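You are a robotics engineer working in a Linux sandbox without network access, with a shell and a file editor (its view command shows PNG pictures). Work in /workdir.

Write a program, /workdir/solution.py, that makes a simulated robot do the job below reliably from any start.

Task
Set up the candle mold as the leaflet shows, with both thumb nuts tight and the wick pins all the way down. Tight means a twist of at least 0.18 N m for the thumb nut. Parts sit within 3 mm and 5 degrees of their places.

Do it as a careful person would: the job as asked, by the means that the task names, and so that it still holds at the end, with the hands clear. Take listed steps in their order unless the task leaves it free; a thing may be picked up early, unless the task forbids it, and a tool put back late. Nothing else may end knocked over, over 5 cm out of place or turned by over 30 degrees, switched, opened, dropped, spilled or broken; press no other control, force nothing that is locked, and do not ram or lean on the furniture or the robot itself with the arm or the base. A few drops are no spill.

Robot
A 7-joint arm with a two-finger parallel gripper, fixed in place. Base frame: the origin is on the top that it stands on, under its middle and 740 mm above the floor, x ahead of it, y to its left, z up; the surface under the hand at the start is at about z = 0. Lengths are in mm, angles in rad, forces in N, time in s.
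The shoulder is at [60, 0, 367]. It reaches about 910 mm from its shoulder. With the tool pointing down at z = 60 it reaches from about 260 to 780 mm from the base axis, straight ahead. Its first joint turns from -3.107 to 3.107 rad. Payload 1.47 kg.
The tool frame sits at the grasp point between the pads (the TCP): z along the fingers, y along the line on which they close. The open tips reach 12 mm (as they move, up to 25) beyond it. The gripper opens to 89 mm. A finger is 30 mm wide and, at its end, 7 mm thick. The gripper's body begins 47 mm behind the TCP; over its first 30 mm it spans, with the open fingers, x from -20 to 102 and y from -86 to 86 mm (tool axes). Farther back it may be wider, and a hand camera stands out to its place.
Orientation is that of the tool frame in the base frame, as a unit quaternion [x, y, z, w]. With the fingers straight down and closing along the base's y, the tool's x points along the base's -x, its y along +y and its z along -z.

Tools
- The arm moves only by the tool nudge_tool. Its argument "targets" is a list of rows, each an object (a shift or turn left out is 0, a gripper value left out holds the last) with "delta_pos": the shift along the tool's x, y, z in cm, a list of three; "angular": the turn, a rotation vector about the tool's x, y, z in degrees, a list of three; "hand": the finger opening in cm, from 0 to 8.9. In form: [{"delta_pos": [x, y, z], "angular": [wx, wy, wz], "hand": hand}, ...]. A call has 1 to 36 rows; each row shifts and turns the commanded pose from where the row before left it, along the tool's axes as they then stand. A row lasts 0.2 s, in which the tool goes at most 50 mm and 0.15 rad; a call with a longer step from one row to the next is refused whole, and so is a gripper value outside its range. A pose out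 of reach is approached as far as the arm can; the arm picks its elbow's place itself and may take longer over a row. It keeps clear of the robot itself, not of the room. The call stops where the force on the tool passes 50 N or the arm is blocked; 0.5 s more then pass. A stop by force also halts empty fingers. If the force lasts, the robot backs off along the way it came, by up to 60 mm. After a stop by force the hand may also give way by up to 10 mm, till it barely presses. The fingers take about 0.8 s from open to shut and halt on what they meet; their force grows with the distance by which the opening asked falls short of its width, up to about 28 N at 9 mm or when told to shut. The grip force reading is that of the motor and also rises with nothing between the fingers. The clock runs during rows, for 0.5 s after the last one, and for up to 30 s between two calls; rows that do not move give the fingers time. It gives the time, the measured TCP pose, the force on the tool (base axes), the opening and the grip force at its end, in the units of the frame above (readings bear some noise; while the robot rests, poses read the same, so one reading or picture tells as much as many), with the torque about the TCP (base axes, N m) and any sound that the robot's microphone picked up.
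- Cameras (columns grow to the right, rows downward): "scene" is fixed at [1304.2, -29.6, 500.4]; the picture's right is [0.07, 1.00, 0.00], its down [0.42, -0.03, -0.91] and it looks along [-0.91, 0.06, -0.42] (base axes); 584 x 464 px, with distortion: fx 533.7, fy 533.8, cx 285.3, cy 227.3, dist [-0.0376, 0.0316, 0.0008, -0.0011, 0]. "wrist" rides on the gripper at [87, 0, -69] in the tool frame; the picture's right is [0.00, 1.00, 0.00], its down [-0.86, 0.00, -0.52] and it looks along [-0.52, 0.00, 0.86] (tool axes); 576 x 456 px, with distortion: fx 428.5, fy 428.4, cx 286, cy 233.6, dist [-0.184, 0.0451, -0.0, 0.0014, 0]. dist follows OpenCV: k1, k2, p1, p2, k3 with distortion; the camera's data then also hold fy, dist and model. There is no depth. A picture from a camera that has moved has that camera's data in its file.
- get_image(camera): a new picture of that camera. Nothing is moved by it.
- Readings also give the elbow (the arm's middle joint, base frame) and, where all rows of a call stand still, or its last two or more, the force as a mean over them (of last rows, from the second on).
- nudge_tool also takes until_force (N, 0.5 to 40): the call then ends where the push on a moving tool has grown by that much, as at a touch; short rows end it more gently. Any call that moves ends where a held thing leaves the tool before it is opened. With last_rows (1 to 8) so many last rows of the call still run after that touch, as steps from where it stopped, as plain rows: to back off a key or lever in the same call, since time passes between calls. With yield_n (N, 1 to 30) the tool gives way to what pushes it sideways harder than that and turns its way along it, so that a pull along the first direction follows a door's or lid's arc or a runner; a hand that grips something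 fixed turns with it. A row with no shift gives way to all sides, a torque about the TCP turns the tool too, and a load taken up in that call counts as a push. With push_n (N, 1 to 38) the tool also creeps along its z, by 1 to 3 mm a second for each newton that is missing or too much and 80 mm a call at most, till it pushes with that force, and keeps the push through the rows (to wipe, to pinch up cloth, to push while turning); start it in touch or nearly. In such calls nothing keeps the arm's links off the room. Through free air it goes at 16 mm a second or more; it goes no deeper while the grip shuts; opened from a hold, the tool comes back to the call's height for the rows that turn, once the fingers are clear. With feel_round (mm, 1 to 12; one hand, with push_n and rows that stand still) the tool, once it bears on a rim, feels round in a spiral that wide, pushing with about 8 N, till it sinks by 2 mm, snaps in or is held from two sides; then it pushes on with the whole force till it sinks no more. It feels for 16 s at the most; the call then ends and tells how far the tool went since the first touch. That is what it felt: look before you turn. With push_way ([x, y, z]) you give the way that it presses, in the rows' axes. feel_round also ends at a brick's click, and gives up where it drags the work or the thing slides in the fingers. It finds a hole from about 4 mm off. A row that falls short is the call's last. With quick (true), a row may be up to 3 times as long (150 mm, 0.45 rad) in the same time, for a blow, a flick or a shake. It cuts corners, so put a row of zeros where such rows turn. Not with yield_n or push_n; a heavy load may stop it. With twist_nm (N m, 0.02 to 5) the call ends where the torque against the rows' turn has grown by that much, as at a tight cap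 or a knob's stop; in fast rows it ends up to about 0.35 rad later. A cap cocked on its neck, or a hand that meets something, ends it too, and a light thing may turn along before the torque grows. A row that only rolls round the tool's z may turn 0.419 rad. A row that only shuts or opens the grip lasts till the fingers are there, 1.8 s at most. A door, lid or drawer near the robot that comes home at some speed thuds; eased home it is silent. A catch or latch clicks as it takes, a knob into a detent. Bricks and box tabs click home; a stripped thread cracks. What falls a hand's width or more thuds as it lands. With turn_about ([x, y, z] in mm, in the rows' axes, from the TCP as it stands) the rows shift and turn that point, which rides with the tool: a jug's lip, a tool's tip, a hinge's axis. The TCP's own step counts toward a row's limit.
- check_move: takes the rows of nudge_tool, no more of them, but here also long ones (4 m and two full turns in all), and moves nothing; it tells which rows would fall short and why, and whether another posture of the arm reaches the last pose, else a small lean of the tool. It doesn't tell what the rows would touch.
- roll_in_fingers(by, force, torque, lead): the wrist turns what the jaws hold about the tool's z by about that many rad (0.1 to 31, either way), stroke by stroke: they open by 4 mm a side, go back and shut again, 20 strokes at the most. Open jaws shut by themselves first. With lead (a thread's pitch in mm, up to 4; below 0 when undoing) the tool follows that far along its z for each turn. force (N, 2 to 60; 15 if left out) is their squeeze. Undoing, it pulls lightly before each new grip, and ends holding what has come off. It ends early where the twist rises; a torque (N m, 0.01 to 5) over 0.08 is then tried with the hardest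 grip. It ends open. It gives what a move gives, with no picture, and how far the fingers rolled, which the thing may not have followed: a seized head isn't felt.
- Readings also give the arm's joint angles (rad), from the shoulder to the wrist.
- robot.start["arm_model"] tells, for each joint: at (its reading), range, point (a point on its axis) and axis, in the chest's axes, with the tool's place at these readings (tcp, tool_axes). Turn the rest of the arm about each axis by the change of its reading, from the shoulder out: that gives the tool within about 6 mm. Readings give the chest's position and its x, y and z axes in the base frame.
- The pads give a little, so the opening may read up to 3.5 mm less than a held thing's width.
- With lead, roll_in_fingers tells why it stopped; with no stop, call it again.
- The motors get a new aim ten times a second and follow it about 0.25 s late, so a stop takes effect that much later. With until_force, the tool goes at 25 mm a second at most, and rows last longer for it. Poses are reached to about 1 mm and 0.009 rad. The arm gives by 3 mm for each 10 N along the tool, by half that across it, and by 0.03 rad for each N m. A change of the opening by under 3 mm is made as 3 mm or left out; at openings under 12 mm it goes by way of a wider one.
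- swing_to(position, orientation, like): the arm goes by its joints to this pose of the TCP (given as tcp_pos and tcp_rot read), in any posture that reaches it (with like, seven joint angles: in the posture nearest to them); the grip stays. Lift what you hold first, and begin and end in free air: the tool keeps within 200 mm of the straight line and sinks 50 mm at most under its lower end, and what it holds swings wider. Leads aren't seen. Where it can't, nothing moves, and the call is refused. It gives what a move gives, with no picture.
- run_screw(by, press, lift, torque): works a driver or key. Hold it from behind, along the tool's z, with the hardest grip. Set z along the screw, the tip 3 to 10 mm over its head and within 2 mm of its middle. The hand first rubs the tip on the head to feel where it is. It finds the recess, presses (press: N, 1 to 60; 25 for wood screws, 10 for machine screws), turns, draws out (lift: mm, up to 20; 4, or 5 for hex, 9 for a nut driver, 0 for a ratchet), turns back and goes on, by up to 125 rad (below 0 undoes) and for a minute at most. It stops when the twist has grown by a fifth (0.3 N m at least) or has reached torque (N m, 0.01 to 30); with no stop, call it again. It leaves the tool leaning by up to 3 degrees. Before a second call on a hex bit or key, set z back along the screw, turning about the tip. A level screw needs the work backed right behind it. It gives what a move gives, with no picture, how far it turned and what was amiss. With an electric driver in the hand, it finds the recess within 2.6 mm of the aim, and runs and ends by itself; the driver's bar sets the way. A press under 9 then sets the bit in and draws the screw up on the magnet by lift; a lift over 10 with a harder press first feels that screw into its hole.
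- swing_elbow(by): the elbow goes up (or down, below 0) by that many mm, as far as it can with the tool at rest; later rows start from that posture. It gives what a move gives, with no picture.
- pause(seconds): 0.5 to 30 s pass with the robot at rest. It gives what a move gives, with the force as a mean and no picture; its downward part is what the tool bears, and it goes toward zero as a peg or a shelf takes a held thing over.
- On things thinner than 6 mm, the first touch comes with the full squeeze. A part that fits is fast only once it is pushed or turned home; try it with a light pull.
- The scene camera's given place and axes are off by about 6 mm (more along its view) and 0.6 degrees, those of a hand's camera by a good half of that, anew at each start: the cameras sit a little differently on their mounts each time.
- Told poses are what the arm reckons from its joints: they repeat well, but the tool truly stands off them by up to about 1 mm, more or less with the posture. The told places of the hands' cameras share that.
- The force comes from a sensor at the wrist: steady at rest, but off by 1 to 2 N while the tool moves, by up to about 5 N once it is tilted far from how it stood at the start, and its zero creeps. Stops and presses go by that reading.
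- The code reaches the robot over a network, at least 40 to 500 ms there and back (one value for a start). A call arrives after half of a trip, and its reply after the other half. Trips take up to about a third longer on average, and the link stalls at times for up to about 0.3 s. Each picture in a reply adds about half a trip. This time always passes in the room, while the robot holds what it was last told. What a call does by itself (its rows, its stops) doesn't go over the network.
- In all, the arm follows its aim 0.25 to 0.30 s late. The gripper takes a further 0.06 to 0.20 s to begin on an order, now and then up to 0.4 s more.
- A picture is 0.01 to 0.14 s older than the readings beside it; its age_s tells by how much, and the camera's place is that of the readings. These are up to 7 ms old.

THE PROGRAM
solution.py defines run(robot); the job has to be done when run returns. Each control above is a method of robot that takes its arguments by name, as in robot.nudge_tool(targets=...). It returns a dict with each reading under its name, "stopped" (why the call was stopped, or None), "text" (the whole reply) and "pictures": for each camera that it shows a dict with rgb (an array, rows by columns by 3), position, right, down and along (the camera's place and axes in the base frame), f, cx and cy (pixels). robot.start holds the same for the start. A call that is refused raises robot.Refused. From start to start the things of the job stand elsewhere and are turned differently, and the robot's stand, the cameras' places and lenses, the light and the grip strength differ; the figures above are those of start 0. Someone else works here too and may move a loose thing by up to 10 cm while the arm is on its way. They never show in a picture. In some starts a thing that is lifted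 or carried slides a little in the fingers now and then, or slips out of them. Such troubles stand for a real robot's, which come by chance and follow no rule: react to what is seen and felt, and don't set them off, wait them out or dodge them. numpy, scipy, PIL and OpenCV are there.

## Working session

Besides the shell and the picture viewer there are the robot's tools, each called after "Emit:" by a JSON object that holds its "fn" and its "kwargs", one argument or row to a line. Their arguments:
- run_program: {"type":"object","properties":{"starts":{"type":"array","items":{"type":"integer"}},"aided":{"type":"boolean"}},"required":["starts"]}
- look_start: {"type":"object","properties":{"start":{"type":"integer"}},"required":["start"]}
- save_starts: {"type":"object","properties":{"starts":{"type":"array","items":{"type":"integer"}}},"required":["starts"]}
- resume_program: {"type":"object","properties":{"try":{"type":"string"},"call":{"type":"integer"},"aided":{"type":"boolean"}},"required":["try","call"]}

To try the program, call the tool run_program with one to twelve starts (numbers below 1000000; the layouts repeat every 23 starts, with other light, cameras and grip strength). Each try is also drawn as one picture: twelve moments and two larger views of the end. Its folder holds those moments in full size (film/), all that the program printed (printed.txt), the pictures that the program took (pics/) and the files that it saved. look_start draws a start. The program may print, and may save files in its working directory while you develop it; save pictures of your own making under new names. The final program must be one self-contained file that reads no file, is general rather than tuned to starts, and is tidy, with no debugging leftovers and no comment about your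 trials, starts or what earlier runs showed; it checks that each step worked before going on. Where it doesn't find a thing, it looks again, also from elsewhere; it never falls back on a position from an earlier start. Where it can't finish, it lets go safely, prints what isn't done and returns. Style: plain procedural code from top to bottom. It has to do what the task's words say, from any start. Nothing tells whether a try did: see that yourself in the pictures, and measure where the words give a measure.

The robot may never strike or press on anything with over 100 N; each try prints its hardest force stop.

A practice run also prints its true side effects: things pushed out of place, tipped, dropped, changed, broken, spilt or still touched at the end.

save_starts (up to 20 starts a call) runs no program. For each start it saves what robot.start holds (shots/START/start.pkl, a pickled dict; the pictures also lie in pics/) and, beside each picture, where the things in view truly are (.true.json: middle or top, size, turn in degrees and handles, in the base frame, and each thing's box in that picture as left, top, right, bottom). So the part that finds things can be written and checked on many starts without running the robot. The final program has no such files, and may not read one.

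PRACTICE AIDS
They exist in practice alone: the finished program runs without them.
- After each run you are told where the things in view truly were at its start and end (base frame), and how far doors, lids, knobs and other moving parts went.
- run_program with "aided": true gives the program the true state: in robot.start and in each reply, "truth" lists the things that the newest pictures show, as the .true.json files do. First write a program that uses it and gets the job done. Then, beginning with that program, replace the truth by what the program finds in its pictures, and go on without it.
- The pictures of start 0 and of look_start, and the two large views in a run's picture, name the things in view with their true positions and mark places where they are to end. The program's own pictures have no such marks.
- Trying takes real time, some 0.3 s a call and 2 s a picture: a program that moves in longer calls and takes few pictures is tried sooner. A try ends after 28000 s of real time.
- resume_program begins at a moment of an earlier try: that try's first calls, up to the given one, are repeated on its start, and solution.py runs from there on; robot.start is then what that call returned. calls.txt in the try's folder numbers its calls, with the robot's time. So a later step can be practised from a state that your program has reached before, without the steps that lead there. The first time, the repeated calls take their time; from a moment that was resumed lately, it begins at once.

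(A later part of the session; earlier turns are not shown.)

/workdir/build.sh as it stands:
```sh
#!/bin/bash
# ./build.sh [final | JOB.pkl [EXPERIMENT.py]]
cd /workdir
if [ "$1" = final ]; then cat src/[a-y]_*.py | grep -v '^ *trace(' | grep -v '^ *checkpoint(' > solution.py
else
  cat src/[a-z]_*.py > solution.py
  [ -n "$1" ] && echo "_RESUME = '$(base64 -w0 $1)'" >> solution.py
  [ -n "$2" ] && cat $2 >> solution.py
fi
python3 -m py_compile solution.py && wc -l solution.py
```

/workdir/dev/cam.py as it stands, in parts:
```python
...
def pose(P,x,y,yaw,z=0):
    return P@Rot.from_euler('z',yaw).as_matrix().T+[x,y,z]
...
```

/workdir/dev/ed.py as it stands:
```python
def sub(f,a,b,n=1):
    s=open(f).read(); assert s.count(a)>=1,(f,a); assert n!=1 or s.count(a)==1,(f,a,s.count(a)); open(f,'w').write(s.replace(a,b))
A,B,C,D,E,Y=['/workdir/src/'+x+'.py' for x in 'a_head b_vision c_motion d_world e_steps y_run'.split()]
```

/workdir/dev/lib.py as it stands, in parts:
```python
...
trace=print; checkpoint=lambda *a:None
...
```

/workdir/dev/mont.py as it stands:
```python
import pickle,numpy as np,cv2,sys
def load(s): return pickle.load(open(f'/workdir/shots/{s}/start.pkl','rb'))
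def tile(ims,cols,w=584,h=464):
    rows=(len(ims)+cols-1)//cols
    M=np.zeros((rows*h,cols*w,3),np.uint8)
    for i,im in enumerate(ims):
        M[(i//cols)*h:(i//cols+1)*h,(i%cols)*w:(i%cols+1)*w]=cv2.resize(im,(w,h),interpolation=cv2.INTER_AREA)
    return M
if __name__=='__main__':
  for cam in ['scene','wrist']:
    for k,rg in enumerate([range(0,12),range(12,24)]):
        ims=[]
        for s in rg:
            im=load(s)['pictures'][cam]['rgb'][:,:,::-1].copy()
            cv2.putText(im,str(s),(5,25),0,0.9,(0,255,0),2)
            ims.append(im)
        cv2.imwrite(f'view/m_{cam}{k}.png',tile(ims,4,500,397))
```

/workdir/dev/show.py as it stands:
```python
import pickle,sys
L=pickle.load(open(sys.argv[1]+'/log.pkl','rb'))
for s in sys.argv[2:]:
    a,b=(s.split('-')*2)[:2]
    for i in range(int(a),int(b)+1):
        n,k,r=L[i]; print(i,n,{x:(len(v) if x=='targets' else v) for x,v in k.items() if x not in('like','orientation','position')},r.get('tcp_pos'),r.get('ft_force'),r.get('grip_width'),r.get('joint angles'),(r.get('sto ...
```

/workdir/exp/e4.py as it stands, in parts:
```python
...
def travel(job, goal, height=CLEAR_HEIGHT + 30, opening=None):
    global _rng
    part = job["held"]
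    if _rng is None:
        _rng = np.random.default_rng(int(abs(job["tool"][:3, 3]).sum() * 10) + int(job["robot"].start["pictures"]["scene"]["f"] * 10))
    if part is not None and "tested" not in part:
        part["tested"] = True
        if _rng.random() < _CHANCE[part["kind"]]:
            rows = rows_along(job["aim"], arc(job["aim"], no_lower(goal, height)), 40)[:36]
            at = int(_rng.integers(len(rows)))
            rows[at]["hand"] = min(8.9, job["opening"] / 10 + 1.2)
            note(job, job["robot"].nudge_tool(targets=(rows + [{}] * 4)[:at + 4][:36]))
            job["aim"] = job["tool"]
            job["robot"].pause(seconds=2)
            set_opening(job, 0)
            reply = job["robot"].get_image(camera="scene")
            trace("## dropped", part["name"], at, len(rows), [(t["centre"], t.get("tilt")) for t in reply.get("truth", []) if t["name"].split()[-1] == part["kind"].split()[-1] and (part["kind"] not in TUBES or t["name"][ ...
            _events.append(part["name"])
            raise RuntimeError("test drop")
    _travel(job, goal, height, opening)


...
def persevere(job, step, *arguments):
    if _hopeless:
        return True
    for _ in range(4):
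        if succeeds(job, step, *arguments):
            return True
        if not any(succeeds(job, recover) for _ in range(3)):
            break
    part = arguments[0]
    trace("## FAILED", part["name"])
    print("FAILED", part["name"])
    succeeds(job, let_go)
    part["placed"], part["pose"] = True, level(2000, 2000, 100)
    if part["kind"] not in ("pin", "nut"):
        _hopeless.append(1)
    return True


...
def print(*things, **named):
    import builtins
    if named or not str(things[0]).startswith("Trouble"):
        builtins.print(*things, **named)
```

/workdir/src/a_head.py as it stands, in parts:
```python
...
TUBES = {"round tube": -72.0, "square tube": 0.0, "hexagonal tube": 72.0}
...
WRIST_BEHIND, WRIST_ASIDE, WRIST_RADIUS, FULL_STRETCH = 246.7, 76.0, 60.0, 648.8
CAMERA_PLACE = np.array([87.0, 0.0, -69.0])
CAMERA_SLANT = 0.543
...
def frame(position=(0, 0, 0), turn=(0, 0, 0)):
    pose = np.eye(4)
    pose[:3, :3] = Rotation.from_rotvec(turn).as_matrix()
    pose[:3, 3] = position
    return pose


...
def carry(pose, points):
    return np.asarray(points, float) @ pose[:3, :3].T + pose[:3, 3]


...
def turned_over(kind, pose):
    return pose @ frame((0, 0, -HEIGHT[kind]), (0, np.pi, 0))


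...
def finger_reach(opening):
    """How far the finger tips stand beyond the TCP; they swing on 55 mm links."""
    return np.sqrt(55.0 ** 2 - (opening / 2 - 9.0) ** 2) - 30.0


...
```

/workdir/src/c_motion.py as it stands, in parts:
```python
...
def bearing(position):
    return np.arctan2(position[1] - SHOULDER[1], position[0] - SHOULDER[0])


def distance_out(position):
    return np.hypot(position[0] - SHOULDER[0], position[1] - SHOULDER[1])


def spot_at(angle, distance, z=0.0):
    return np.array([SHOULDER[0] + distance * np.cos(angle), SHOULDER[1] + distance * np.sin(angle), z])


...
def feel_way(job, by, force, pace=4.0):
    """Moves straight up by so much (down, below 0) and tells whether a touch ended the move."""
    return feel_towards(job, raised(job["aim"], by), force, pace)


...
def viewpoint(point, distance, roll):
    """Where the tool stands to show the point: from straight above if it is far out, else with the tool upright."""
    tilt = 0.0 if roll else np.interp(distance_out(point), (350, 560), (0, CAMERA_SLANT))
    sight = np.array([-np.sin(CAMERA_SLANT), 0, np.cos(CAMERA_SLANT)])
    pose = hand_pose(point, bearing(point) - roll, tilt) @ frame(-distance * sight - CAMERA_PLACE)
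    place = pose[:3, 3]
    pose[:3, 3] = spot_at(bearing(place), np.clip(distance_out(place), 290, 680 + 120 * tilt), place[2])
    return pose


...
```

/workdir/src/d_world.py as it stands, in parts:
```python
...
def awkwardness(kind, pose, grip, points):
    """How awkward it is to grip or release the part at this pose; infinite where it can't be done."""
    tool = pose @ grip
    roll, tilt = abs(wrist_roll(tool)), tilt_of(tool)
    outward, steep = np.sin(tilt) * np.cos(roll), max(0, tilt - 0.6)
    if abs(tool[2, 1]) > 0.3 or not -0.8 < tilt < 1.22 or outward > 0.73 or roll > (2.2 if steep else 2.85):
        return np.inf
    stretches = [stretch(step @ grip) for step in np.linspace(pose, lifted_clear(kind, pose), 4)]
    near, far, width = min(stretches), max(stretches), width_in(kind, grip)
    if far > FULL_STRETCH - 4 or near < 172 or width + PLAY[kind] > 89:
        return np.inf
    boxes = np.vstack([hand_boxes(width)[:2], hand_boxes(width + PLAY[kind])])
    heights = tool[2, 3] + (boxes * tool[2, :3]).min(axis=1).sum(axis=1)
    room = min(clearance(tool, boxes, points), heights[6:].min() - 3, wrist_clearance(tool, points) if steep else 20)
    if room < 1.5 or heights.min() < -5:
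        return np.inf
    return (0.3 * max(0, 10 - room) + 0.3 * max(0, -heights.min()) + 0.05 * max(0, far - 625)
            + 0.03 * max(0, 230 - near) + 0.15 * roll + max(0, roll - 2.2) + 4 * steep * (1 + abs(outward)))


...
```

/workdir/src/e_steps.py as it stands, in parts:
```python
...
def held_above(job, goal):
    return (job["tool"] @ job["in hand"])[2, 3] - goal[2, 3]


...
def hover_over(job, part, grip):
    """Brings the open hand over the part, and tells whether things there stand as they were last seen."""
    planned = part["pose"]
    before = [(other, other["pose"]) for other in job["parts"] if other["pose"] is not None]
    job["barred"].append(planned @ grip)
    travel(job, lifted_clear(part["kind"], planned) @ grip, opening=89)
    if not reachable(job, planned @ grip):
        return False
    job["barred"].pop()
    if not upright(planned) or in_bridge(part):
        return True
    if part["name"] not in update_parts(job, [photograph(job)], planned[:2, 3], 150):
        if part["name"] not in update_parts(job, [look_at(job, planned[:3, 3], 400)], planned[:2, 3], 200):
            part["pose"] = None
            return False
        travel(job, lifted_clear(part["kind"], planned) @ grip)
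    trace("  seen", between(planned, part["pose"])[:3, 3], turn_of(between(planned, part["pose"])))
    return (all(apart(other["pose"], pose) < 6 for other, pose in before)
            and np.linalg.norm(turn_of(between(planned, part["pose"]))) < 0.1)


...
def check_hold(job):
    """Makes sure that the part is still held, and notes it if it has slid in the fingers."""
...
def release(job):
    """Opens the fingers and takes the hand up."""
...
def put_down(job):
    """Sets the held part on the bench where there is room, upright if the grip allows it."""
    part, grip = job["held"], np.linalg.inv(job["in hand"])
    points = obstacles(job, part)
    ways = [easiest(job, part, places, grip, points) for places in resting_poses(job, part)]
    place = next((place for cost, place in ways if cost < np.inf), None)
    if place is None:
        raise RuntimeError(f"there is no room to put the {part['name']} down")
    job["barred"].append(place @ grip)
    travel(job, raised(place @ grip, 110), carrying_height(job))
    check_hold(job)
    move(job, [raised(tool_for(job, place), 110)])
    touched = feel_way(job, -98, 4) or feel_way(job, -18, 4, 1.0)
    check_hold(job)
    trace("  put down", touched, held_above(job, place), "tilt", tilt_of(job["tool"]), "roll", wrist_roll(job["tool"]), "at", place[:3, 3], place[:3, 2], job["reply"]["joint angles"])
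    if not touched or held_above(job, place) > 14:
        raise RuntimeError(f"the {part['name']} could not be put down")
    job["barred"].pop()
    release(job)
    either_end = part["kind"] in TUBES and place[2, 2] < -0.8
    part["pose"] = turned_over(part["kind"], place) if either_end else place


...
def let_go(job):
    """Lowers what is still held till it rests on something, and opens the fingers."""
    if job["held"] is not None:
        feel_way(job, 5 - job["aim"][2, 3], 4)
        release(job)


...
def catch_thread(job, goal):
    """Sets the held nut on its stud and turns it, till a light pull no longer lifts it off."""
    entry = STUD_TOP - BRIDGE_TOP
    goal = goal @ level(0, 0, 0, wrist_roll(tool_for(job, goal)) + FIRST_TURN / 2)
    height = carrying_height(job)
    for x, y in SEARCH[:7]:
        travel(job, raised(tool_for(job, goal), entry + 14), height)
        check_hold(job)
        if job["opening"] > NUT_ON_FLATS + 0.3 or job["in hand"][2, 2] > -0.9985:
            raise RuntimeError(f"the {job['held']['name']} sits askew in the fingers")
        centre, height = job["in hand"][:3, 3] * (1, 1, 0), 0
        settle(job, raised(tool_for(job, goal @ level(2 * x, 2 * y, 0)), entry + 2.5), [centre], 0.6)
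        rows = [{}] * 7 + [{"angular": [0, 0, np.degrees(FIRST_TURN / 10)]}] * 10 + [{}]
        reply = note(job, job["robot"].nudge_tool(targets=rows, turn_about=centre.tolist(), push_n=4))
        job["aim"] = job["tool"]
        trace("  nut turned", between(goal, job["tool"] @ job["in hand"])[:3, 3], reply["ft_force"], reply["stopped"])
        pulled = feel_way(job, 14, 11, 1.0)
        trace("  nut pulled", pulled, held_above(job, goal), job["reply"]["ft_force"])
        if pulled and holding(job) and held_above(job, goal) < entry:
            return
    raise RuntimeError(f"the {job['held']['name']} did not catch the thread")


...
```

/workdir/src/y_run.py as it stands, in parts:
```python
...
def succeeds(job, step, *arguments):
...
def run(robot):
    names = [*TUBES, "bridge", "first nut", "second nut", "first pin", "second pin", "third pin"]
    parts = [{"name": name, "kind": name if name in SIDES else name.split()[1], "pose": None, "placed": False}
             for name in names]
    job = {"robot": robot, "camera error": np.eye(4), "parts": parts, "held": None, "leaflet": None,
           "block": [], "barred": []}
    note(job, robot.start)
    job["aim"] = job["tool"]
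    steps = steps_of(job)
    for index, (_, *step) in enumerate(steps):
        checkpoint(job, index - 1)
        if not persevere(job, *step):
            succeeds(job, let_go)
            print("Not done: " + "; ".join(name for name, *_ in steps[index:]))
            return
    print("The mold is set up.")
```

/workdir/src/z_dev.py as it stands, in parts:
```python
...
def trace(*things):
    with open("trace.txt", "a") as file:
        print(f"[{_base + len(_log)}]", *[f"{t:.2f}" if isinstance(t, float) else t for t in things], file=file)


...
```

View /workdir/view/a.png

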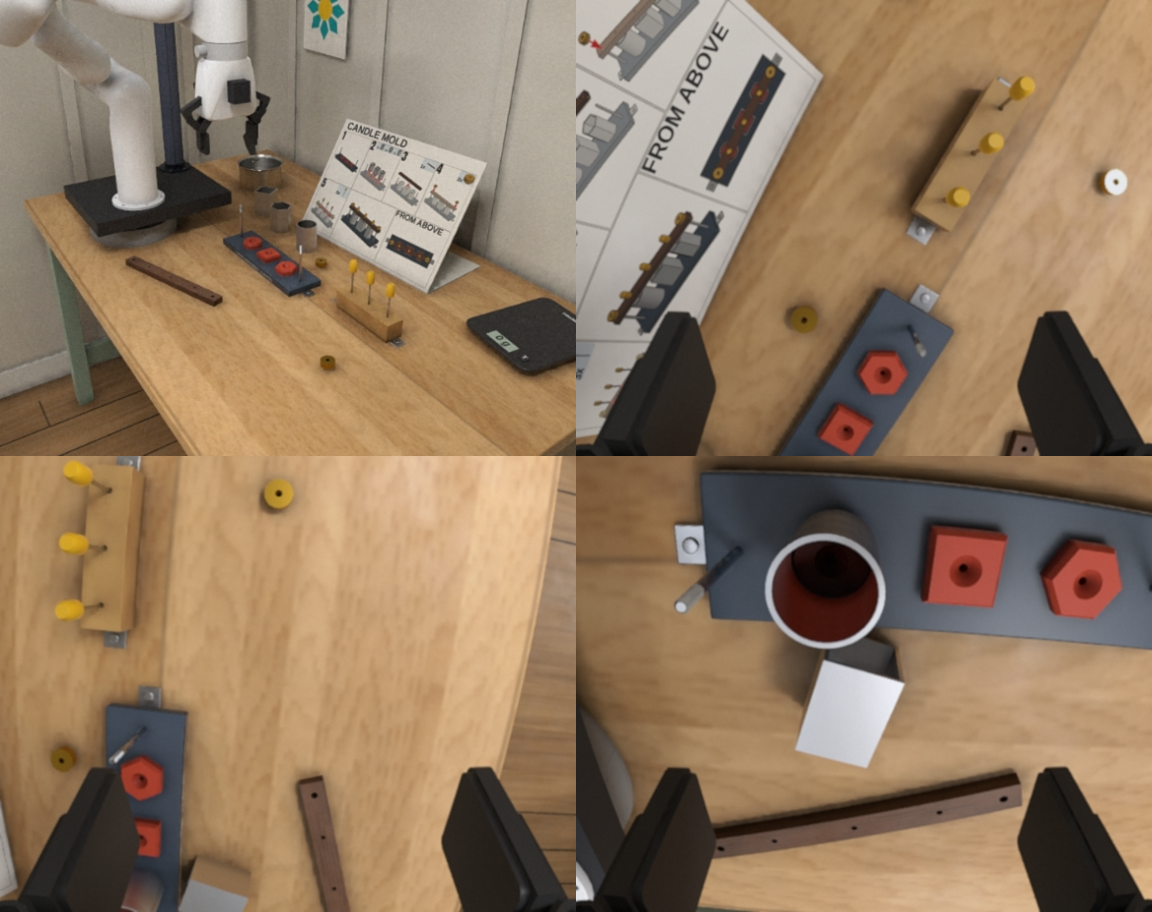

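```bash
cd /workdir && cat > dev/t28.py <<'EOF'
from lib import *
import re
n=0
for f in sorted(glob.glob('runs/01[89]*/log.pkl')+glob.glob('runs/02*/log.pkl')):
    L=pickle.load(open(f,'rb')); n+=1
    tr=open(f.replace('log.pkl','trace.txt')).read().splitlines()
    for i,(nm,a,r) in enumerate(L[:1000]):
        if 'held thing left' in (r.get('stopped') or ''):
            plan=[l for l in tr if ' plan ' in l and 'tilt' in l and int(l[1:l.index(']')])<=i][-1].split()[2:4]
            k=max(j for j in range(i) if L[j][0]=='nudge_tool' and L[j][1]['targets']==[{'hand':0.0}])
            print(f[5:-8],i,plan,nm,'z',round(r['tcp_pos'][2]),'moved',round(np.linalg.norm(np.subtract(r['tcp_pos'],L[k][2]['tcp_pos'])[:2])),'dt',round(r['time_s']-L[k][2]['time_s'],1))
print(n,'runs')
EOF
python3 dev/t28.py; grep -h "plan.*tilt 0.54" runs/0[12]*/trace.txt | cut -c1-120 | head -20; grep -l "plan.*tilt 0.54" runs/0[12]*/trace.txt
```

```text
018_start17 98 ['hexagonal', 'tube'] nudge_tool z 191 moved 1 dt 3.5
018_start17 171 ['first', 'nut'] swing_to z 167 moved 212 dt 5.9
018_start17 226 ['second', 'nut'] nudge_tool z 53 moved 0 dt 2.5
018_start18 37 ['bridge', '0.45'] nudge_tool z 48 moved 1 dt 2.2
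018_start18 73 ['square', 'tube'] nudge_tool z 191 moved 1 dt 4.0
020_start15 80 ['square', 'tube'] nudge_tool z 185 moved 1 dt 2.6
020_start22 235 ['first', 'pin'] nudge_tool z 160 moved 1 dt 1.8
020_start27 132 ['first', 'nut'] nudge_tool z 55 moved 1 dt 2.4
020_start29 226 ['first', 'pin'] swing_to z 272 moved 150 dt 5.2
020_start41 184 ['second', 'nut'] swing_to z 163 moved 272 dt 5.6
021_start16 143 ['hexagonal', 'tube'] nudge_tool z 144 moved 1 dt 3.2
021_start3 115 ['hexagonal', 'tube'] nudge_tool z 192 moved 0 dt 3.0
023_start100 143 ['first', 'nut'] nudge_tool z 162 moved 1 dt 2.7
024_start10 63 ['square', 'tube'] nudge_tool z 187 moved 291 dt 6.6
024_start10 105 ['square', 'tube'] swing_to z 172 moved 320 dt 29.1
024_start3 331 ['third', 'pin'] nudge_tool z 32 moved 140 dt 53.7
46 runs
[29]   plan bridge tilt 0.54 offset -40 cost 4.89 rolls 1.74 -0.71
[29]   plan bridge tilt 0.54 offset -80 cost 4.72 rolls -2.08 -0.78
[29]   plan round tube tilt 0.54 offset 0 cost 2.54 rolls -0.01 0.11
[29]   plan bridge 4.70 tilt 0.54 at [-89.82   0.    17.53] rolls -2.08 -0.69
[162]   plan second nut 4.49 tilt 0.54 at [-9.55  0.   16.5 ] rolls 1.32 0.06
[63]   plan square tube 1.89 tilt 0.54 at [-3.37  0.   -5.51] rolls -0.31 -0.43
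[319]   plan third pin 2.68 tilt 0.54 at [-7.19  0.    7.15] rolls -0.11 -1.01
[29]   plan round tube 2.54 tilt 0.54 at [-3.15  0.   -5.89] rolls -0.01 0.11
[87]   plan hexagonal tube 3.20 tilt 0.54 at [-3.22  0.   -5.76] rolls -2.39 0.20
[142]   plan second nut 4.60 tilt 0.54 at [-9.55  0.   16.5 ] rolls 1.38 0.06
[28]   plan round tube 2.50 tilt 0.54 at [-3.15  0.   -5.89] rolls -0.01 0.11
[281]   plan second pin 2.64 tilt 0.54 at [-7.19  0.    7.15] rolls 0.01 -0.87
[314]   plan third pin 2.67 tilt 0.54 at [-7.19  0.    7.15] rolls -0.12 -0.97
[71]   plan square tube 1.89 tilt 0.54 at [-3.37  0.   -5.51] rolls -0.31 -0.42
[278]   plan second pin 2.65 tilt 0.54 0.54 at [-7.19  0.    7.15] rolls -0.08 -0.88
[324]   plan first nut 3.71 tilt 0.54 -0.39 at [ -4.9   -0.09 -29.65] rolls 2.53 -0.06
runs/016_start2/trace.txt
runs/016_start4/trace.txt
runs/017_start2/trace.txt
runs/018_start11/trace.txt
runs/018_start18/trace.txt
runs/018_start19/trace.txt
runs/018_start4/trace.txt
runs/018_start9/trace.txt
runs/020_start11/trace.txt
runs/020_start27/trace.txt
runs/020_start36/trace.txt
runs/020_start41/trace.txt
runs/021_start13/trace.txt
runs/024_start10/trace.txt
```

```bash
cd /workdir && cat > /tmp/e.py <<'EOF'
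exec(open('/workdir/dev/ed.py').read())
sub(A,'''CAMERA_PLACE = ''','''# The arm meets the robot's own mast beyond this bearing.
FAR_LEFT = 1.88
CAMERA_PLACE = ''')
sub(C,'''    pose[:3, 3] = spot_at(bearing(place), np.clip(distance_out(place), 290, 680 + 120 * tilt), place[2])
''','''    distance = np.clip(distance_out(place), 290, 680 + 120 * tilt)
    pose[:3, 3] = spot_at(np.clip(bearing(place), -FAR_LEFT, FAR_LEFT - 0.1), distance, place[2])
''')
sub(D,'''    if abs(tool[2, 1]) > 0.3 or not -0.8 < tilt < 1.22 or outward > 0.73 or roll > (2.2 if steep else 2.85):
        return np.inf
''','''    if (abs(tool[2, 1]) > 0.3 or not -0.8 < tilt < 1.22 or roll > (2.2 if steep else 2.85)
            or outward > np.interp(distance_out(tool[:3, 3]), (450, 650), (0.42, 0.73))
            or bearing(carry(tool, (0, 0, -WRIST_BEHIND))) > FAR_LEFT + 0.1):
        return np.inf
''')
sub(E,'''    touched = feel_way(job, -98, 4) or feel_way(job, -18, 4, 1.0)
    check_hold(job)
''','''    feel_way(job, -98, 4) or feel_way(job, -18, 4, 1.0)
    check_hold(job)
''')
sub(E,'''trace("  put down", touched, ''','''trace("  put down", ''')
sub(E,'''    if not touched or held_above(job, place) > 14:
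        raise RuntimeError(f"the {part['name']} could not be put down")
    job["barred"].pop()
    release(job)
    either_end = part["kind"] in TUBES and place[2, 2] < -0.8
    part["pose"] = turned_over(part["kind"], place) if either_end else place
''','''    job["barred"].pop()
    as_planned = held_above(job, place) < 14
    release(job)
    either_end = part["kind"] in TUBES and place[2, 2] < -0.8
    part["pose"] = None if not as_planned else turned_over(part["kind"], place) if either_end else place
''')
sub(E,'''    if job["held"] is not None:
        feel_way(job, 5 - job["aim"][2, 3], 4)
        release(job)
''','''    part = job["held"]
    if part is not None:
        feel_way(job, finger_reach(0) + 4 - job["aim"][2, 3], 4)
        release(job)
        part["pose"] = None
''')
sub(Y,'''        if not any(succeeds(job, recover) for _ in range(3)):
            break
''','''        succeeds(job, recover) or succeeds(job, recover) or succeeds(job, let_go)
''')
sub(Y,'''            succeeds(job, let_go)
            print("Not done''','''            print("Not done''')
sub('/workdir/exp/e4.py','''        if not any(succeeds(job, recover) for _ in range(3)):
            break
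''','''        succeeds(job, recover) or succeeds(job, recover) or succeeds(job, let_go)
''')
EOF
python3 /tmp/e.py; python3 - <<'EOF'
import sys; sys.path.insert(0,'/workdir/dev')
from lib import *
for r,i in (('024_start5',219),('023_start100',263),('023_start100',294),('024_start5',403)):
    x=pickle.load(open(f'/workdir/runs/{r}/log.pkl','rb'))
    while 'tcp_pos' not in x[i][2]: i-=1
    x=x[i][2]; t=frame(x['tcp_pos'],Rotation.from_quat(x['tcp_rot']).as_rotvec())
    print(r,bearing(carry(t,(0,0,-WRIST_BEHIND))),x['joint angles'],x['elbow'],x['stopped'])
m=0
for f in sorted(glob.glob('runs/02*/log.pkl')):
    L=pickle.load(open(f,'rb'))[:1000]
    J=[(r['joint angles'][0],r['joint angles'][1],r['joint angles'][2]) for n,a,r in L[4:] if 'joint angles' in r and abs(r['joint angles'][2])<.3]
    B=[(i,r['joint angles'][:3]) for i,(n,a,r) in enumerate(L) if 'blocked' in (r.get('stopped') or '')]
    if max(J)[0]>1.8 or B: print(f,max(J),B[:3])
EOF
```

```text
024_start5 1.9595666582737394 [1.927, 0.508, 0.017, 2.178, -0.838, 1.449, 2.779] [-6.9, 176.0, 597.0] stopped in row 6: the arm was blocked (arm near the robot's body); the commanded pose is now the measured one
023_start100 1.9602235315063443 [1.868, 1.15, 0.112, 1.375, -1.121, 1.491, 2.601] [-29.8, 275.0, 439.0] None
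023_start100 1.9801310281737954 [1.876, 1.15, 0.115, 1.368, -1.051, 1.398, 2.588] [-33.0, 274.0, 439.0] stopped in row 9: the force on the tool changed by as much as was asked; the commanded pose now lies on the row's line, as far along as the tool got
024_start5 1.852869794029988 [1.852, 1.126, 0.113, 1.67, 1.984, -1.005, -0.183] [-25.0, 274.2, 445.8] None
runs/020_start33/log.pkl (1.555, -0.183, -0.113) [(171, [0.129, -0.377, 0.942])]
runs/021_start16/log.pkl (1.951, 0.435, -0.01) []
runs/021_start3/log.pkl (1.876, 0.796, -0.229) []
runs/021_start8/log.pkl (1.955, 0.503, -0.148) []
runs/023_start100/log.pkl (1.881, 0.831, 0.117) []
runs/024_start5/log.pkl (1.932, 0.461, 0.017) [(219, [1.927, 0.508, 0.017])]
runs/024_start6/log.pkl (2.051, 0.278, -0.272) []
```

```bash
cd /workdir && python3 dev/show.py runs/020_start33 166-174 | cut -c1-250; awk -F'[][]' '$2>=160 && $2<=180' runs/020_start33/trace.txt | cut -c1-200; sed -i 's/> FAR_LEFT + 0.1)/> FAR_LEFT)/; ' src/d_world.py; sed -i 's/^FAR_LEFT = 1.88/FAR_LEFT = 1.9/' src/a_head.py;  time python3 dev/t23.py
```

```text
166 nudge_tool {'targets': 4} [716.5, 81.0, 163.5] [-0.1, 0.4, 0.1] 25.4 [0.094, 0.84, 0.042, 1.281, -0.038, 1.021, -0.202]  
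167 swing_to {} [223.9, 191.7, 163.4] [-0.2, 0.3, 0.0] 25.0 [0.243, -0.552, 0.782, 2.971, 0.625, 0.677, -1.824]  
168 nudge_tool {'targets': 4} [223.2, 192.1, 144.9] [-0.3, 0.6, 0.0] 25.0 [0.223, -0.45, 0.824, 2.983, 0.632, 0.565, -1.817]  
169 get_image {'camera': 'wrist'} None None None None  
170 nudge_tool {'targets': 6} [226.5, 190.2, 132.5] [-0.1, 0.5, 0.3] 25.0 [0.187, -0.363, 0.838, 2.983, 0.618, 0.485, -1.829]  
171 nudge_tool {'targets': 18, 'turn_about': [2.6603569846454524, -0.059070753953449184, 0.0], 'push_n': 4} [221.8, 190.9, 128.7] [0.0, 0.0, 1.4] 25.0 [0.129, -0.377, 0.942, 2.986, 0.703, 0.485, -0.155] stopped in row 15: the arm was blocked (arm nea
172 nudge_tool {'targets': 14, 'until_force': 11} [221.8, 190.9, 128.7] [0.7, 0.8, -1.5] 25.0 [0.129, -0.377, 0.941, 2.986, 0.703, 0.485, -0.155] stopped in row 4: the force on the tool changed by as much a 
173 nudge_tool {'targets': 1} [221.8, 190.9, 128.7] [-0.1, 0.5, 0.5] 37.8 [0.129, -0.377, 0.941, 2.986, 0.703, 0.485, -0.155]  
174 nudge_tool {'targets': 2} [221.8, 190.6, 141.2] [-0.2, 0.9, 0.7] 37.8 [0.162, -0.459, 0.901, 2.983, 0.707, 0.571, -0.161]  
[161]   regrip 26.50 0.22
[165]   gripped 25.40 moved [-0.48 -0.53  0.26] off [-0.59 -0.65 -0.12] fit 0.85
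[170]   in hand 0.18
[170]   slid? [3.25 0.71 1.24] [-0.33  7.03  0.01] 0.95
[172]   nut turned [0.75 0.44 6.5 ] [0.0, 0.0, 1.4] stopped in row 15: the arm was blocked (arm near the robot's body); the commanded pose is now the measured one
[173]   nut pulled True 6.50 [0.7, 0.8, -1.5]
[177]   nut at [ 0.76 -0.56] 5.95 0.96
[177] == 6 t 302.90
[177]   plan second nut 0.60 tilt 0.00 at [ 0.    0.   12.32] rolls -0.12 -0.09
[180]   check every row is in reach
hexagonal tube [('Uok', 25), ('LUok', 13)] max cpu 1
nut [('LUok', 21), ('Uok', 14), ('STUCK', 2), ('LLUok', 1)] max cpu 1
nut inv [('LUok', 22), ('ILUok', 16)] max cpu 4
pin [('Lok', 81), ('ok', 13), ('STUCK', 10), ('LLLLLLLOOP', 2)] max cpu 1
round tube [('Uok', 22), ('LUok', 16), ('STUCK', 2)] max cpu 1
square tube [('Uok', 22), ('LUok', 16), ('STUCK', 2)] max cpu 1
real	1m24.058s
user	2m43.551s
sys	0m0.119s
```

```bash
cd /workdir && sed -i 's/^_CHANCE = .*/_CHANCE = {"round tube": 0.35, "square tube": 0.35, "hexagonal tube": 0.35, "bridge": 0.6, "nut": 0.35, "pin": 0.35}/' exp/e4.py && sed -i 's/^    if _hopeless:/    if _hopeless or step is step_back:/' exp/e4.py && ./build.sh "" exp/e4.py
```

```text
1754 solution.py
```

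Emit:
{"fn": "run_program", "kwargs": {
  "starts": [1,2,7,12,14,17,19,22],
  "aided": true
}}

```text
start 1: the program ran to its end; ended at 1156 s after 532 calls; force stops 0; side effects: none; picture: runs/025_start1/film.png
truly, at the start (base frame, mm): round mold tube middle [745.0, 211.0, 33.0], turned -76.0 degrees; square mold tube middle [608.0, 38.0, 33.0], turned -64.0 degrees; hexagonal mold tube middle [568.0, 384.0, 33.0], turned 41.0 degrees; wick bridge middle [402.0, 268.0, 7.0], turned 78.0 degrees; wick pin middle [380.0, -93.0, 59.0], turned -135.0 degrees; wick pin middle [343.0, -129.0, 59.0], turned -135.0 degrees; wick pin middle [305.0, -167.0, 59.0], turned -135.0 degrees; thumb nut middle [166.0, -166.0, 8.0], turned -159.0 degrees; thumb nut middle [333.0, 58.0, 8.0], turned 101.0 degrees
truly, at the end (base frame, mm): round mold tube middle [576.0, 162.0, 49.0], turned -76.0 degrees; square mold tube middle [526.0, 111.0, 49.0], turned 135.0 degrees; hexagonal mold tube middle [475.0, 60.0, 49.0], turned 165.0 degrees; wick bridge middle [526.0, 111.0, 89.0], turned 45.0 degrees; wick pin middle [475.0, 60.0, 69.0], turned 110.0 degrees; wick pin middle [526.0, 111.0, 69.0], turned -93.0 degrees; wick pin middle [577.0, 162.0, 69.0], turned -86.0 degrees; thumb nut middle [437.0, 23.0, 109.0], turned 171.0 degrees; thumb nut middle [614.0, 199.0, 109.0], turned 8.0 degrees; leaflet middle [743.0, -96.0, 133.0], turned -139.0 degrees
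truly, parts that move: kitchen scale tare button slides from 0 (shut) to 2 (open) mm: -0 at the start, -0 to -0 on the way, -0 at the end
The mold is set up.
cpu 64 calls 532 pictures 101

start 2: the program ran to its end; ended at 1274 s after 763 calls; force stops 0; side effects: cm hexagonal was dropped, not set down; cm round was dropped, not set down; cm nut was dropped, not set down; picture: runs/025_start2/film.png
truly, at the start (base frame, mm): round mold tube middle [229.0, 137.0, 33.0], turned 103.0 degrees; square mold tube middle [314.0, -244.0, 33.0], turned 119.0 degrees; hexagonal mold tube middle [551.0, -68.0, 33.0], turned 36.0 degrees; wick bridge middle [213.0, -117.0, 7.0], turned -123.0 degrees; wick pin middle [694.0, -292.0, 59.0], turned -45.0 degrees; wick pin middle [730.0, -329.0, 59.0], turned -45.0 degrees; wick pin middle [768.0, -366.0, 59.0], turned -45.0 degrees; thumb nut middle [402.0, -221.0, 8.0], turned 84.0 degrees; thumb nut middle [613.0, -386.0, 8.0], turned -90.0 degrees
truly, at the end (base frame, mm): round mold tube middle [439.0, -96.0, 49.0], turned 55.0 degrees; square mold tube middle [490.0, -147.0, 49.0], turned 135.0 degrees; hexagonal mold tube middle [541.0, -197.0, 49.0], turned -45.0 degrees; wick bridge middle [491.0, -146.0, 89.0], turned 135.0 degrees; wick pin middle [440.0, -96.0, 69.0], turned -160.0 degrees; wick pin middle [491.0, -146.0, 69.0], turned 6.0 degrees; wick pin middle [783.0, -338.0, 8.0], turned 47.0 degrees; thumb nut middle [402.0, -58.0, 109.0], turned -114.0 degrees; thumb nut middle [578.0, -235.0, 109.0], turned -82.0 degrees; kitchen scale middle [1050.0, -322.0, 9.0], turned -55.0 degrees; leaflet middle [616.0, 122.0, 133.0], turned -38.0 degrees
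truly, parts that move: kitchen scale tare button slides from 0 (shut) to 2 (open) mm: -0 at the start, -0 to -0 on the way, -0 at the end
FAILED third pin
The mold is set up.
cpu 128 calls 763 pictures 153

start 7: the program ran to its end; ended at 246 s after 143 calls; force stops 0; side effects: none; picture: runs/025_start7/film.png
truly, at the start (base frame, mm): round mold tube middle [101.0, 767.0, 33.0], turned 54.0 degrees; square mold tube middle [408.0, 538.0, 33.0], turned 88.0 degrees; hexagonal mold tube middle [104.0, 654.0, 33.0], turned 156.0 degrees; wick bridge middle [214.0, 518.0, 7.0], turned -87.0 degrees; wick pin middle [334.0, 303.0, 59.0], turned -90.0 degrees; wick pin middle [334.0, 251.0, 59.0], turned -90.0 degrees; wick pin middle [334.0, 198.0, 59.0], turned -90.0 degrees; thumb nut middle [443.0, 399.0, 8.0], turned 116.0 degrees; thumb nut middle [154.0, 428.0, 8.0], turned -143.0 degrees
truly, at the end (base frame, mm): round mold tube middle [367.0, 776.0, 25.0], turned 113.0 degrees; square mold tube middle [408.0, 538.0, 33.0], turned 88.0 degrees; hexagonal mold tube middle [104.0, 654.0, 33.0], turned 156.0 degrees; wick bridge middle [19.0, 423.0, 7.0], turned -70.0 degrees; wick pin middle [334.0, 303.0, 59.0], turned -90.0 degrees; wick pin middle [334.0, 251.0, 59.0], turned -90.0 degrees; wick pin middle [334.0, 198.0, 59.0], turned -90.0 degrees; thumb nut middle [443.0, 399.0, 8.0], turned 116.0 degrees; thumb nut middle [154.0, 428.0, 8.0], turned -143.0 degrees; leaflet middle [611.0, 451.0, 133.0], turned -88.0 degrees
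FAILED round tube
The mold is set up.
cpu 46 calls 143 pictures 39

start 12: the program ran to its end; ended at 1555 s after 768 calls; force stops 0; side effects: cm pin on the floor; picture: runs/025_start12/film.png
truly, at the start (base frame, mm): round mold tube middle [304.0, 722.0, 33.0], turned -57.0 degrees; square mold tube middle [395.0, 610.0, 33.0], turned 140.0 degrees; hexagonal mold tube middle [192.0, 603.0, 33.0], turned -21.0 degrees; wick bridge middle [92.0, 413.0, 7.0], turned 72.0 degrees; wick pin middle [334.0, 203.0, 59.0], turned -90.0 degrees; wick pin middle [333.0, 151.0, 59.0], turned -90.0 degrees; wick pin middle [334.0, 98.0, 59.0], turned -90.0 degrees; thumb nut middle [407.0, 167.0, 8.0], turned -5.0 degrees; thumb nut middle [227.0, 60.0, 8.0], turned 161.0 degrees
truly, at the end (base frame, mm): round mold tube middle [170.0, 563.0, 33.0], turned -168.0 degrees; square mold tube middle [293.0, 450.0, 49.0], turned 0.0 degrees; hexagonal mold tube middle [293.0, 378.0, 49.0], turned 30.0 degrees; wick bridge middle [292.0, 451.0, 89.0], turned 90.0 degrees; wick pin middle [292.0, 379.0, 69.0], turned -68.0 degrees; wick pin middle [293.0, 523.0, 69.0], turned -46.0 degrees; thumb nut middle [293.0, 575.0, 109.0], turned -35.0 degrees; thumb nut middle [293.0, 325.0, 109.0], turned 87.0 degrees; leaflet middle [601.0, 466.0, 133.0], turned -93.0 degrees
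truly, parts that move: kitchen scale tare button slides from 0 (shut) to 2 (open) mm: -0 at the start, -0 to -0 on the way, -0 at the end
FAILED second pin
The mold is set up.
cpu 136 calls 768 pictures 168

start 14: the program ran to its end; ended at 2169 s after 1001 calls; force stops 0; side effects: none; picture: runs/025_start14/film.png
truly, at the start (base frame, mm): round mold tube middle [309.0, 141.0, 33.0], turned 4.0 degrees; square mold tube middle [376.0, -101.0, 33.0], turned -51.0 degrees; hexagonal mold tube middle [548.0, 15.0, 33.0], turned 118.0 degrees; wick bridge middle [473.0, -314.0, 7.0], turned 127.0 degrees; wick pin middle [658.0, -186.0, 59.0], turned -45.0 degrees; wick pin middle [695.0, -223.0, 59.0], turned -45.0 degrees; wick pin middle [733.0, -260.0, 59.0], turned -45.0 degrees; thumb nut middle [613.0, -55.0, 8.0], turned -121.0 degrees; thumb nut middle [721.0, -67.0, 8.0], turned -91.0 degrees
truly, at the end (base frame, mm): round mold tube middle [404.0, 11.0, 49.0], turned -26.0 degrees; square mold tube middle [455.0, -40.0, 49.0], turned 45.0 degrees; hexagonal mold tube middle [506.0, -91.0, 49.0], turned 135.0 degrees; wick bridge middle [456.0, -40.0, 89.0], turned 135.0 degrees; wick pin middle [405.0, 11.0, 69.0], turned -25.0 degrees; wick pin middle [456.0, -40.0, 69.0], turned -31.0 degrees; wick pin middle [733.0, -260.0, 59.0], turned -45.0 degrees; thumb nut middle [366.0, 48.0, 109.0], turned 178.0 degrees; thumb nut middle [721.0, -67.0, 8.0], turned -91.0 degrees; kitchen scale tare button middle [976.0, -310.0, 19.0], slid to -0.0 (shut 0.0, open 2.0); kitchen scale middle [1015.0, -216.0, 9.0], turned -55.0 degrees
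truly, parts that move: kitchen scale tare button slides from 0 (shut) to 2 (open) mm: -0 at the start, -0 to -0 on the way, -0 at the end
FAILED second nut
CRASH KeyError: 'call budget'
cpu 714 calls 1001 pictures 269

start 17: the program ran to its end; ended at 781 s after 434 calls; force stops 0; side effects: none; picture: runs/025_start17/film.png
truly, at the start (base frame, mm): round mold tube middle [58.0, 286.0, 33.0], turned 64.0 degrees; square mold tube middle [457.0, 424.0, 33.0], turned -42.0 degrees; hexagonal mold tube middle [340.0, 381.0, 33.0], turned -111.0 degrees; wick bridge middle [421.0, 168.0, 7.0], turned -21.0 degrees; wick pin middle [597.0, 334.0, 59.0], turned 0.0 degrees; wick pin middle [649.0, 333.0, 59.0], turned 0.0 degrees; wick pin middle [702.0, 334.0, 59.0], turned 0.0 degrees; thumb nut middle [663.0, 411.0, 8.0], turned 81.0 degrees; thumb nut middle [524.0, 371.0, 8.0], turned 3.0 degrees
truly, at the end (base frame, mm): round mold tube middle [278.0, 293.0, 49.0], turned 19.0 degrees; square mold tube middle [350.0, 293.0, 49.0], turned 0.0 degrees; hexagonal mold tube middle [422.0, 293.0, 49.0], turned 180.0 degrees; wick bridge middle [351.0, 293.0, 89.0], turned 0.0 degrees; wick pin middle [278.0, 293.0, 69.0], turned 44.0 degrees; wick pin middle [350.0, 294.0, 69.0], turned 14.0 degrees; wick pin middle [264.0, 489.0, 6.0], turned -83.0 degrees; thumb nut middle [475.0, 293.0, 109.0], turned 67.0 degrees; thumb nut middle [225.0, 293.0, 109.0], turned -42.0 degrees; leaflet middle [351.0, 608.0, 133.0], turned 4.0 degrees; milk pan middle [-150.0, 565.0, 49.0], turned 160.0 degrees
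FAILED third pin
The mold is set up.
cpu 59 calls 434 pictures 93

start 19: the program ran to its end; ended at 1569 s after 878 calls; force stops 0; side effects: cm round was dropped, not set down; cm nut was dropped, not set down; cm nut was dropped, not set down; cm hexagonal was dropped, not set down; picture: runs/025_start19/film.png
truly, at the start (base frame, mm): round mold tube middle [329.0, 388.0, 33.0], turned 59.0 degrees; square mold tube middle [210.0, 322.0, 33.0], turned 35.0 degrees; hexagonal mold tube middle [347.0, 149.0, 33.0], turned 40.0 degrees; wick bridge middle [508.0, 100.0, 7.0], turned -122.0 degrees; wick pin middle [697.0, 334.0, 59.0], turned 0.0 degrees; wick pin middle [749.0, 333.0, 59.0], turned 0.0 degrees; wick pin middle [802.0, 334.0, 59.0], turned 0.0 degrees; thumb nut middle [669.0, 229.0, 8.0], turned -137.0 degrees; thumb nut middle [709.0, 141.0, 8.0], turned 59.0 degrees; leaflet middle [354.0, 558.0, 133.0], turned 1.0 degrees
truly, at the end (base frame, mm): round mold tube middle [378.0, 293.0, 49.0], turned 136.0 degrees; square mold tube middle [450.0, 293.0, 49.0], turned 0.0 degrees; hexagonal mold tube middle [522.0, 293.0, 49.0], turned -60.0 degrees; wick bridge middle [451.0, 294.0, 89.0], turned 180.0 degrees; wick pin middle [379.0, 294.0, 69.0], turned 12.0 degrees; wick pin middle [753.0, 617.0, 8.0], turned -121.0 degrees; wick pin middle [523.0, 294.0, 69.0], turned 36.0 degrees; thumb nut middle [575.0, 293.0, 109.0], turned -163.0 degrees; thumb nut middle [557.0, 283.0, 27.0], turned 22.0 degrees; leaflet middle [354.0, 559.0, 133.0], turned 1.0 degrees
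truly, parts that move: kitchen scale tare button slides from 0 (shut) to 2 (open) mm: -0 at the start, -0 to -0 on the way, -0 at the end
FAILED first nut
FAILED second pin
The mold is set up.
cpu 341 calls 878 pictures 209

start 22: the program ran to its end; ended at 600 s after 354 calls; force stops 0; side effects: none; picture: runs/025_start22/film.png
truly, at the start (base frame, mm): round mold tube middle [353.0, 353.0, 33.0], turned -30.0 degrees; square mold tube middle [152.0, 255.0, 33.0], turned -55.0 degrees; hexagonal mold tube middle [211.0, 347.0, 33.0], turned -87.0 degrees; wick bridge middle [358.0, 39.0, 7.0], turned 168.0 degrees; wick pin middle [647.0, 284.0, 59.0], turned 0.0 degrees; wick pin middle [699.0, 283.0, 59.0], turned 0.0 degrees; wick pin middle [752.0, 284.0, 59.0], turned 0.0 degrees; thumb nut middle [591.0, 340.0, 8.0], turned 180.0 degrees; thumb nut middle [584.0, 181.0, 8.0], turned -47.0 degrees
truly, at the end (base frame, mm): round mold tube middle [328.0, 243.0, 49.0], turned -34.0 degrees; square mold tube middle [400.0, 243.0, 49.0], turned -180.0 degrees; hexagonal mold tube middle [629.0, -16.0, 33.0], turned -109.0 degrees; wick bridge middle [358.0, 39.0, 7.0], turned 168.0 degrees; wick pin middle [647.0, 284.0, 59.0], turned 0.0 degrees; wick pin middle [699.0, 283.0, 59.0], turned 0.0 degrees; wick pin middle [752.0, 284.0, 59.0], turned 0.0 degrees; thumb nut middle [592.0, 339.0, 8.0], turned -174.0 degrees; thumb nut middle [584.0, 181.0, 8.0], turned -47.0 degrees
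truly, parts that move: kitchen scale tare button slides from 0 (shut) to 2 (open) mm: -0 at the start, -0 to -0 on the way, -0 at the end
FAILED hexagonal tube
The mold is set up.
cpu 75 calls 354 pictures 76
```

```bash
cd /workdir && for r in runs/025*; do echo $r; grep -h "##\|!!\|Error" $r/trace.txt | grep -v "test drop" | cut -c1-170; done
```

```text
runs/025_start1
[65] ## dropped square tube 2 6 [([613.0, 12.0, 24.0], 90)]
[166] ## dropped hexagonal tube 1 12 [([535.0, 350.0, 25.0], 90)]
[214] !! the fingers did not close on the hexagonal tube
[342] ## dropped first pin 0 6 [([388.0, -31.0, 8.0], 90), ([343.0, -129.0, 59.0], 1), ([305.0, -167.0, 59.0], 1)]
[373] !! the fingers did not close on the first pin
[405] !! the fingers did not close on the first pin
runs/025_start12
[62] !! a move was stopped: stopped in row 4: the held thing left the tool; the commanded pose is now the measured one
[99] ## dropped square tube 2 6 [([399.0, 544.0, 24.0], 90)]
[174] !! a swing was stopped: the held thing left the tool; the commanded pose is now the measured one
[263] ## dropped hexagonal tube 6 10 [([176.0, 503.0, 25.0], 90)]
[292] !! the hand met something on its way to the hexagonal tube
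[516] ## dropped second pin 1 12 [([292.0, 379.0, 69.0], 1), ([413.0, 213.0, 8.0], 90), ([334.0, 98.0, 59.0], 1)]
[573] !! a swing was stopped: the held thing left the tool; the commanded pose is now the measured one
[652] !! the second pin was not found
[741] !! the second pin was not found
[742] ## FAILED second pin
runs/025_start14
[118] ## dropped square tube 0 6 [([399.0, -125.0, 24.0], 90)]
[196] ## dropped hexagonal tube 1 12 []
[324] ## dropped bridge 8 12 [([382.0, -196.0, 7.0], 180)]
[538] !! the second nut was not found
[687] !! the second nut was not found
[826] !! the second nut was not found
[945] !! the second nut was not found
[946] ## FAILED second nut
    raise KeyError("call budget")
KeyError: 'call budget'
runs/025_start17
[66] ## dropped square tube 6 12 [([485.0, 490.0, 24.0], 90)]
[189] ## dropped bridge 5 6 [([366.0, 138.0, 7.0], 0)]
[361] ## dropped third pin 6 12 [([278.0, 293.0, 69.0], 0), ([350.0, 294.0, 69.0], 1), ([264.0, 489.0, 6.0], 86)]
[385] !! there is no room to grip the third pin
[409] !! there is no room to grip the third pin
[433] !! there is no room to grip the third pin
[434] ## FAILED third pin
runs/025_start19
[44] ## dropped round tube 5 6 [([247.0, 366.0, 25.0], 90)]
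[148] ## dropped square tube 6 10 [([423.0, 435.0, 33.0], 180)]
[202] ## dropped hexagonal tube 4 6 [([565.0, -8.0, 25.0], 90)]
[306] ## dropped first nut 7 18 [([669.0, 229.0, 8.0], 0), ([557.0, 283.0, 27.0], 50)]
[354] !! there is no room to grip the first nut
[419] !! there is no room to grip the first nut
[484] !! there is no room to grip the first nut
[485] ## FAILED first nut
[500] ## dropped second nut 7 18 [([669.0, 221.0, 8.0], 180), ([557.0, 283.0, 27.0], 50)]
[580] !! a move was stopped: stopped in row 4: the held thing left the tool; the commanded pose is now the measured one
[674] ## dropped second pin 8 12 [([379.0, 294.0, 69.0], 1), ([753.0, 617.0, 8.0], 90), ([802.0, 334.0, 59.0], 1)]
[733] !! the second pin was not found
[792] !! the second pin was not found
[851] !! the second pin was not found
[852] ## FAILED second pin
runs/025_start2
[64] ## dropped round tube 8 12 [([349.0, 116.0, 33.0], 0)]
[111] !! the fingers did not close on the square tube
[154] ## dropped hexagonal tube 10 12 [([507.0, -43.0, 25.0], 90)]
[250] !! a move was stopped: stopped in row 4: the held thing left the tool; the commanded pose is now the measured one
[288] !! a swing was stopped: the held thing left the tool; the commanded pose is now the measured one
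[345] ## dropped second nut 7 12 [([402.0, -58.0, 109.0], 0), ([570.0, -349.0, 8.0], 180)]
[424] !! a move was stopped: stopped in row 12: the held thing left the tool; the commanded pose is now the measured one
[510] ## dropped first pin 6 12 [([609.0, -148.0, 8.0], 90), ([730.0, -329.0, 59.0], 1), ([768.0, -366.0, 59.0], 1)]
[572] ## dropped second pin 4 12 [([441.0, -95.0, 69.0], 1), ([626.0, -58.0, 8.0], 90), ([768.0, -366.0, 59.0], 1)]
[627] !! a move was stopped: stopped in row 6: the held thing left the tool; the commanded pose is now the measured one
[690] ## dropped third pin 2 12 [([440.0, -96.0, 69.0], 1), ([491.0, -146.0, 69.0], 2), ([783.0, -338.0, 8.0], 90)]
[714] !! there is no room to grip the third pin
[738] !! there is no room to grip the third pin
[762] !! there is no room to grip the third pin
[763] ## FAILED third pin
runs/025_start22
[40] !! a move was stopped: stopped in row 4: the held thing left the tool; the commanded pose is now the measured one
[91] !! a move was stopped: stopped in row 4: the held thing left the tool; the commanded pose is now the measured one
[92] !! a move was stopped: stopped in row 1: the held thing left the tool; the commanded pose is now the measured one
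[170] ## dropped hexagonal tube 12 18 [([676.0, 404.0, 25.0], 90)]
[226] !! a move was stopped: stopped in row 4: the held thing left the tool; the commanded pose is now the measured one
[289] !! a swing was stopped: the held thing left the tool; the commanded pose is now the measured one
[353] !! a swing was stopped: the held thing left the tool; the commanded pose is now the measured one
[354] ## FAILED hexagonal tube
runs/025_start7
[44] ## dropped bridge 5 6 [([19.0, 423.0, 7.0], 0)]
[61] ## dropped round tube 5 10 [([367.0, 776.0, 25.0], 90)]
[88] !! there is no room to grip the round tube
[115] !! there is no room to grip the round tube
[142] !! there is no room to grip the round tube
[143] ## FAILED round tube
```

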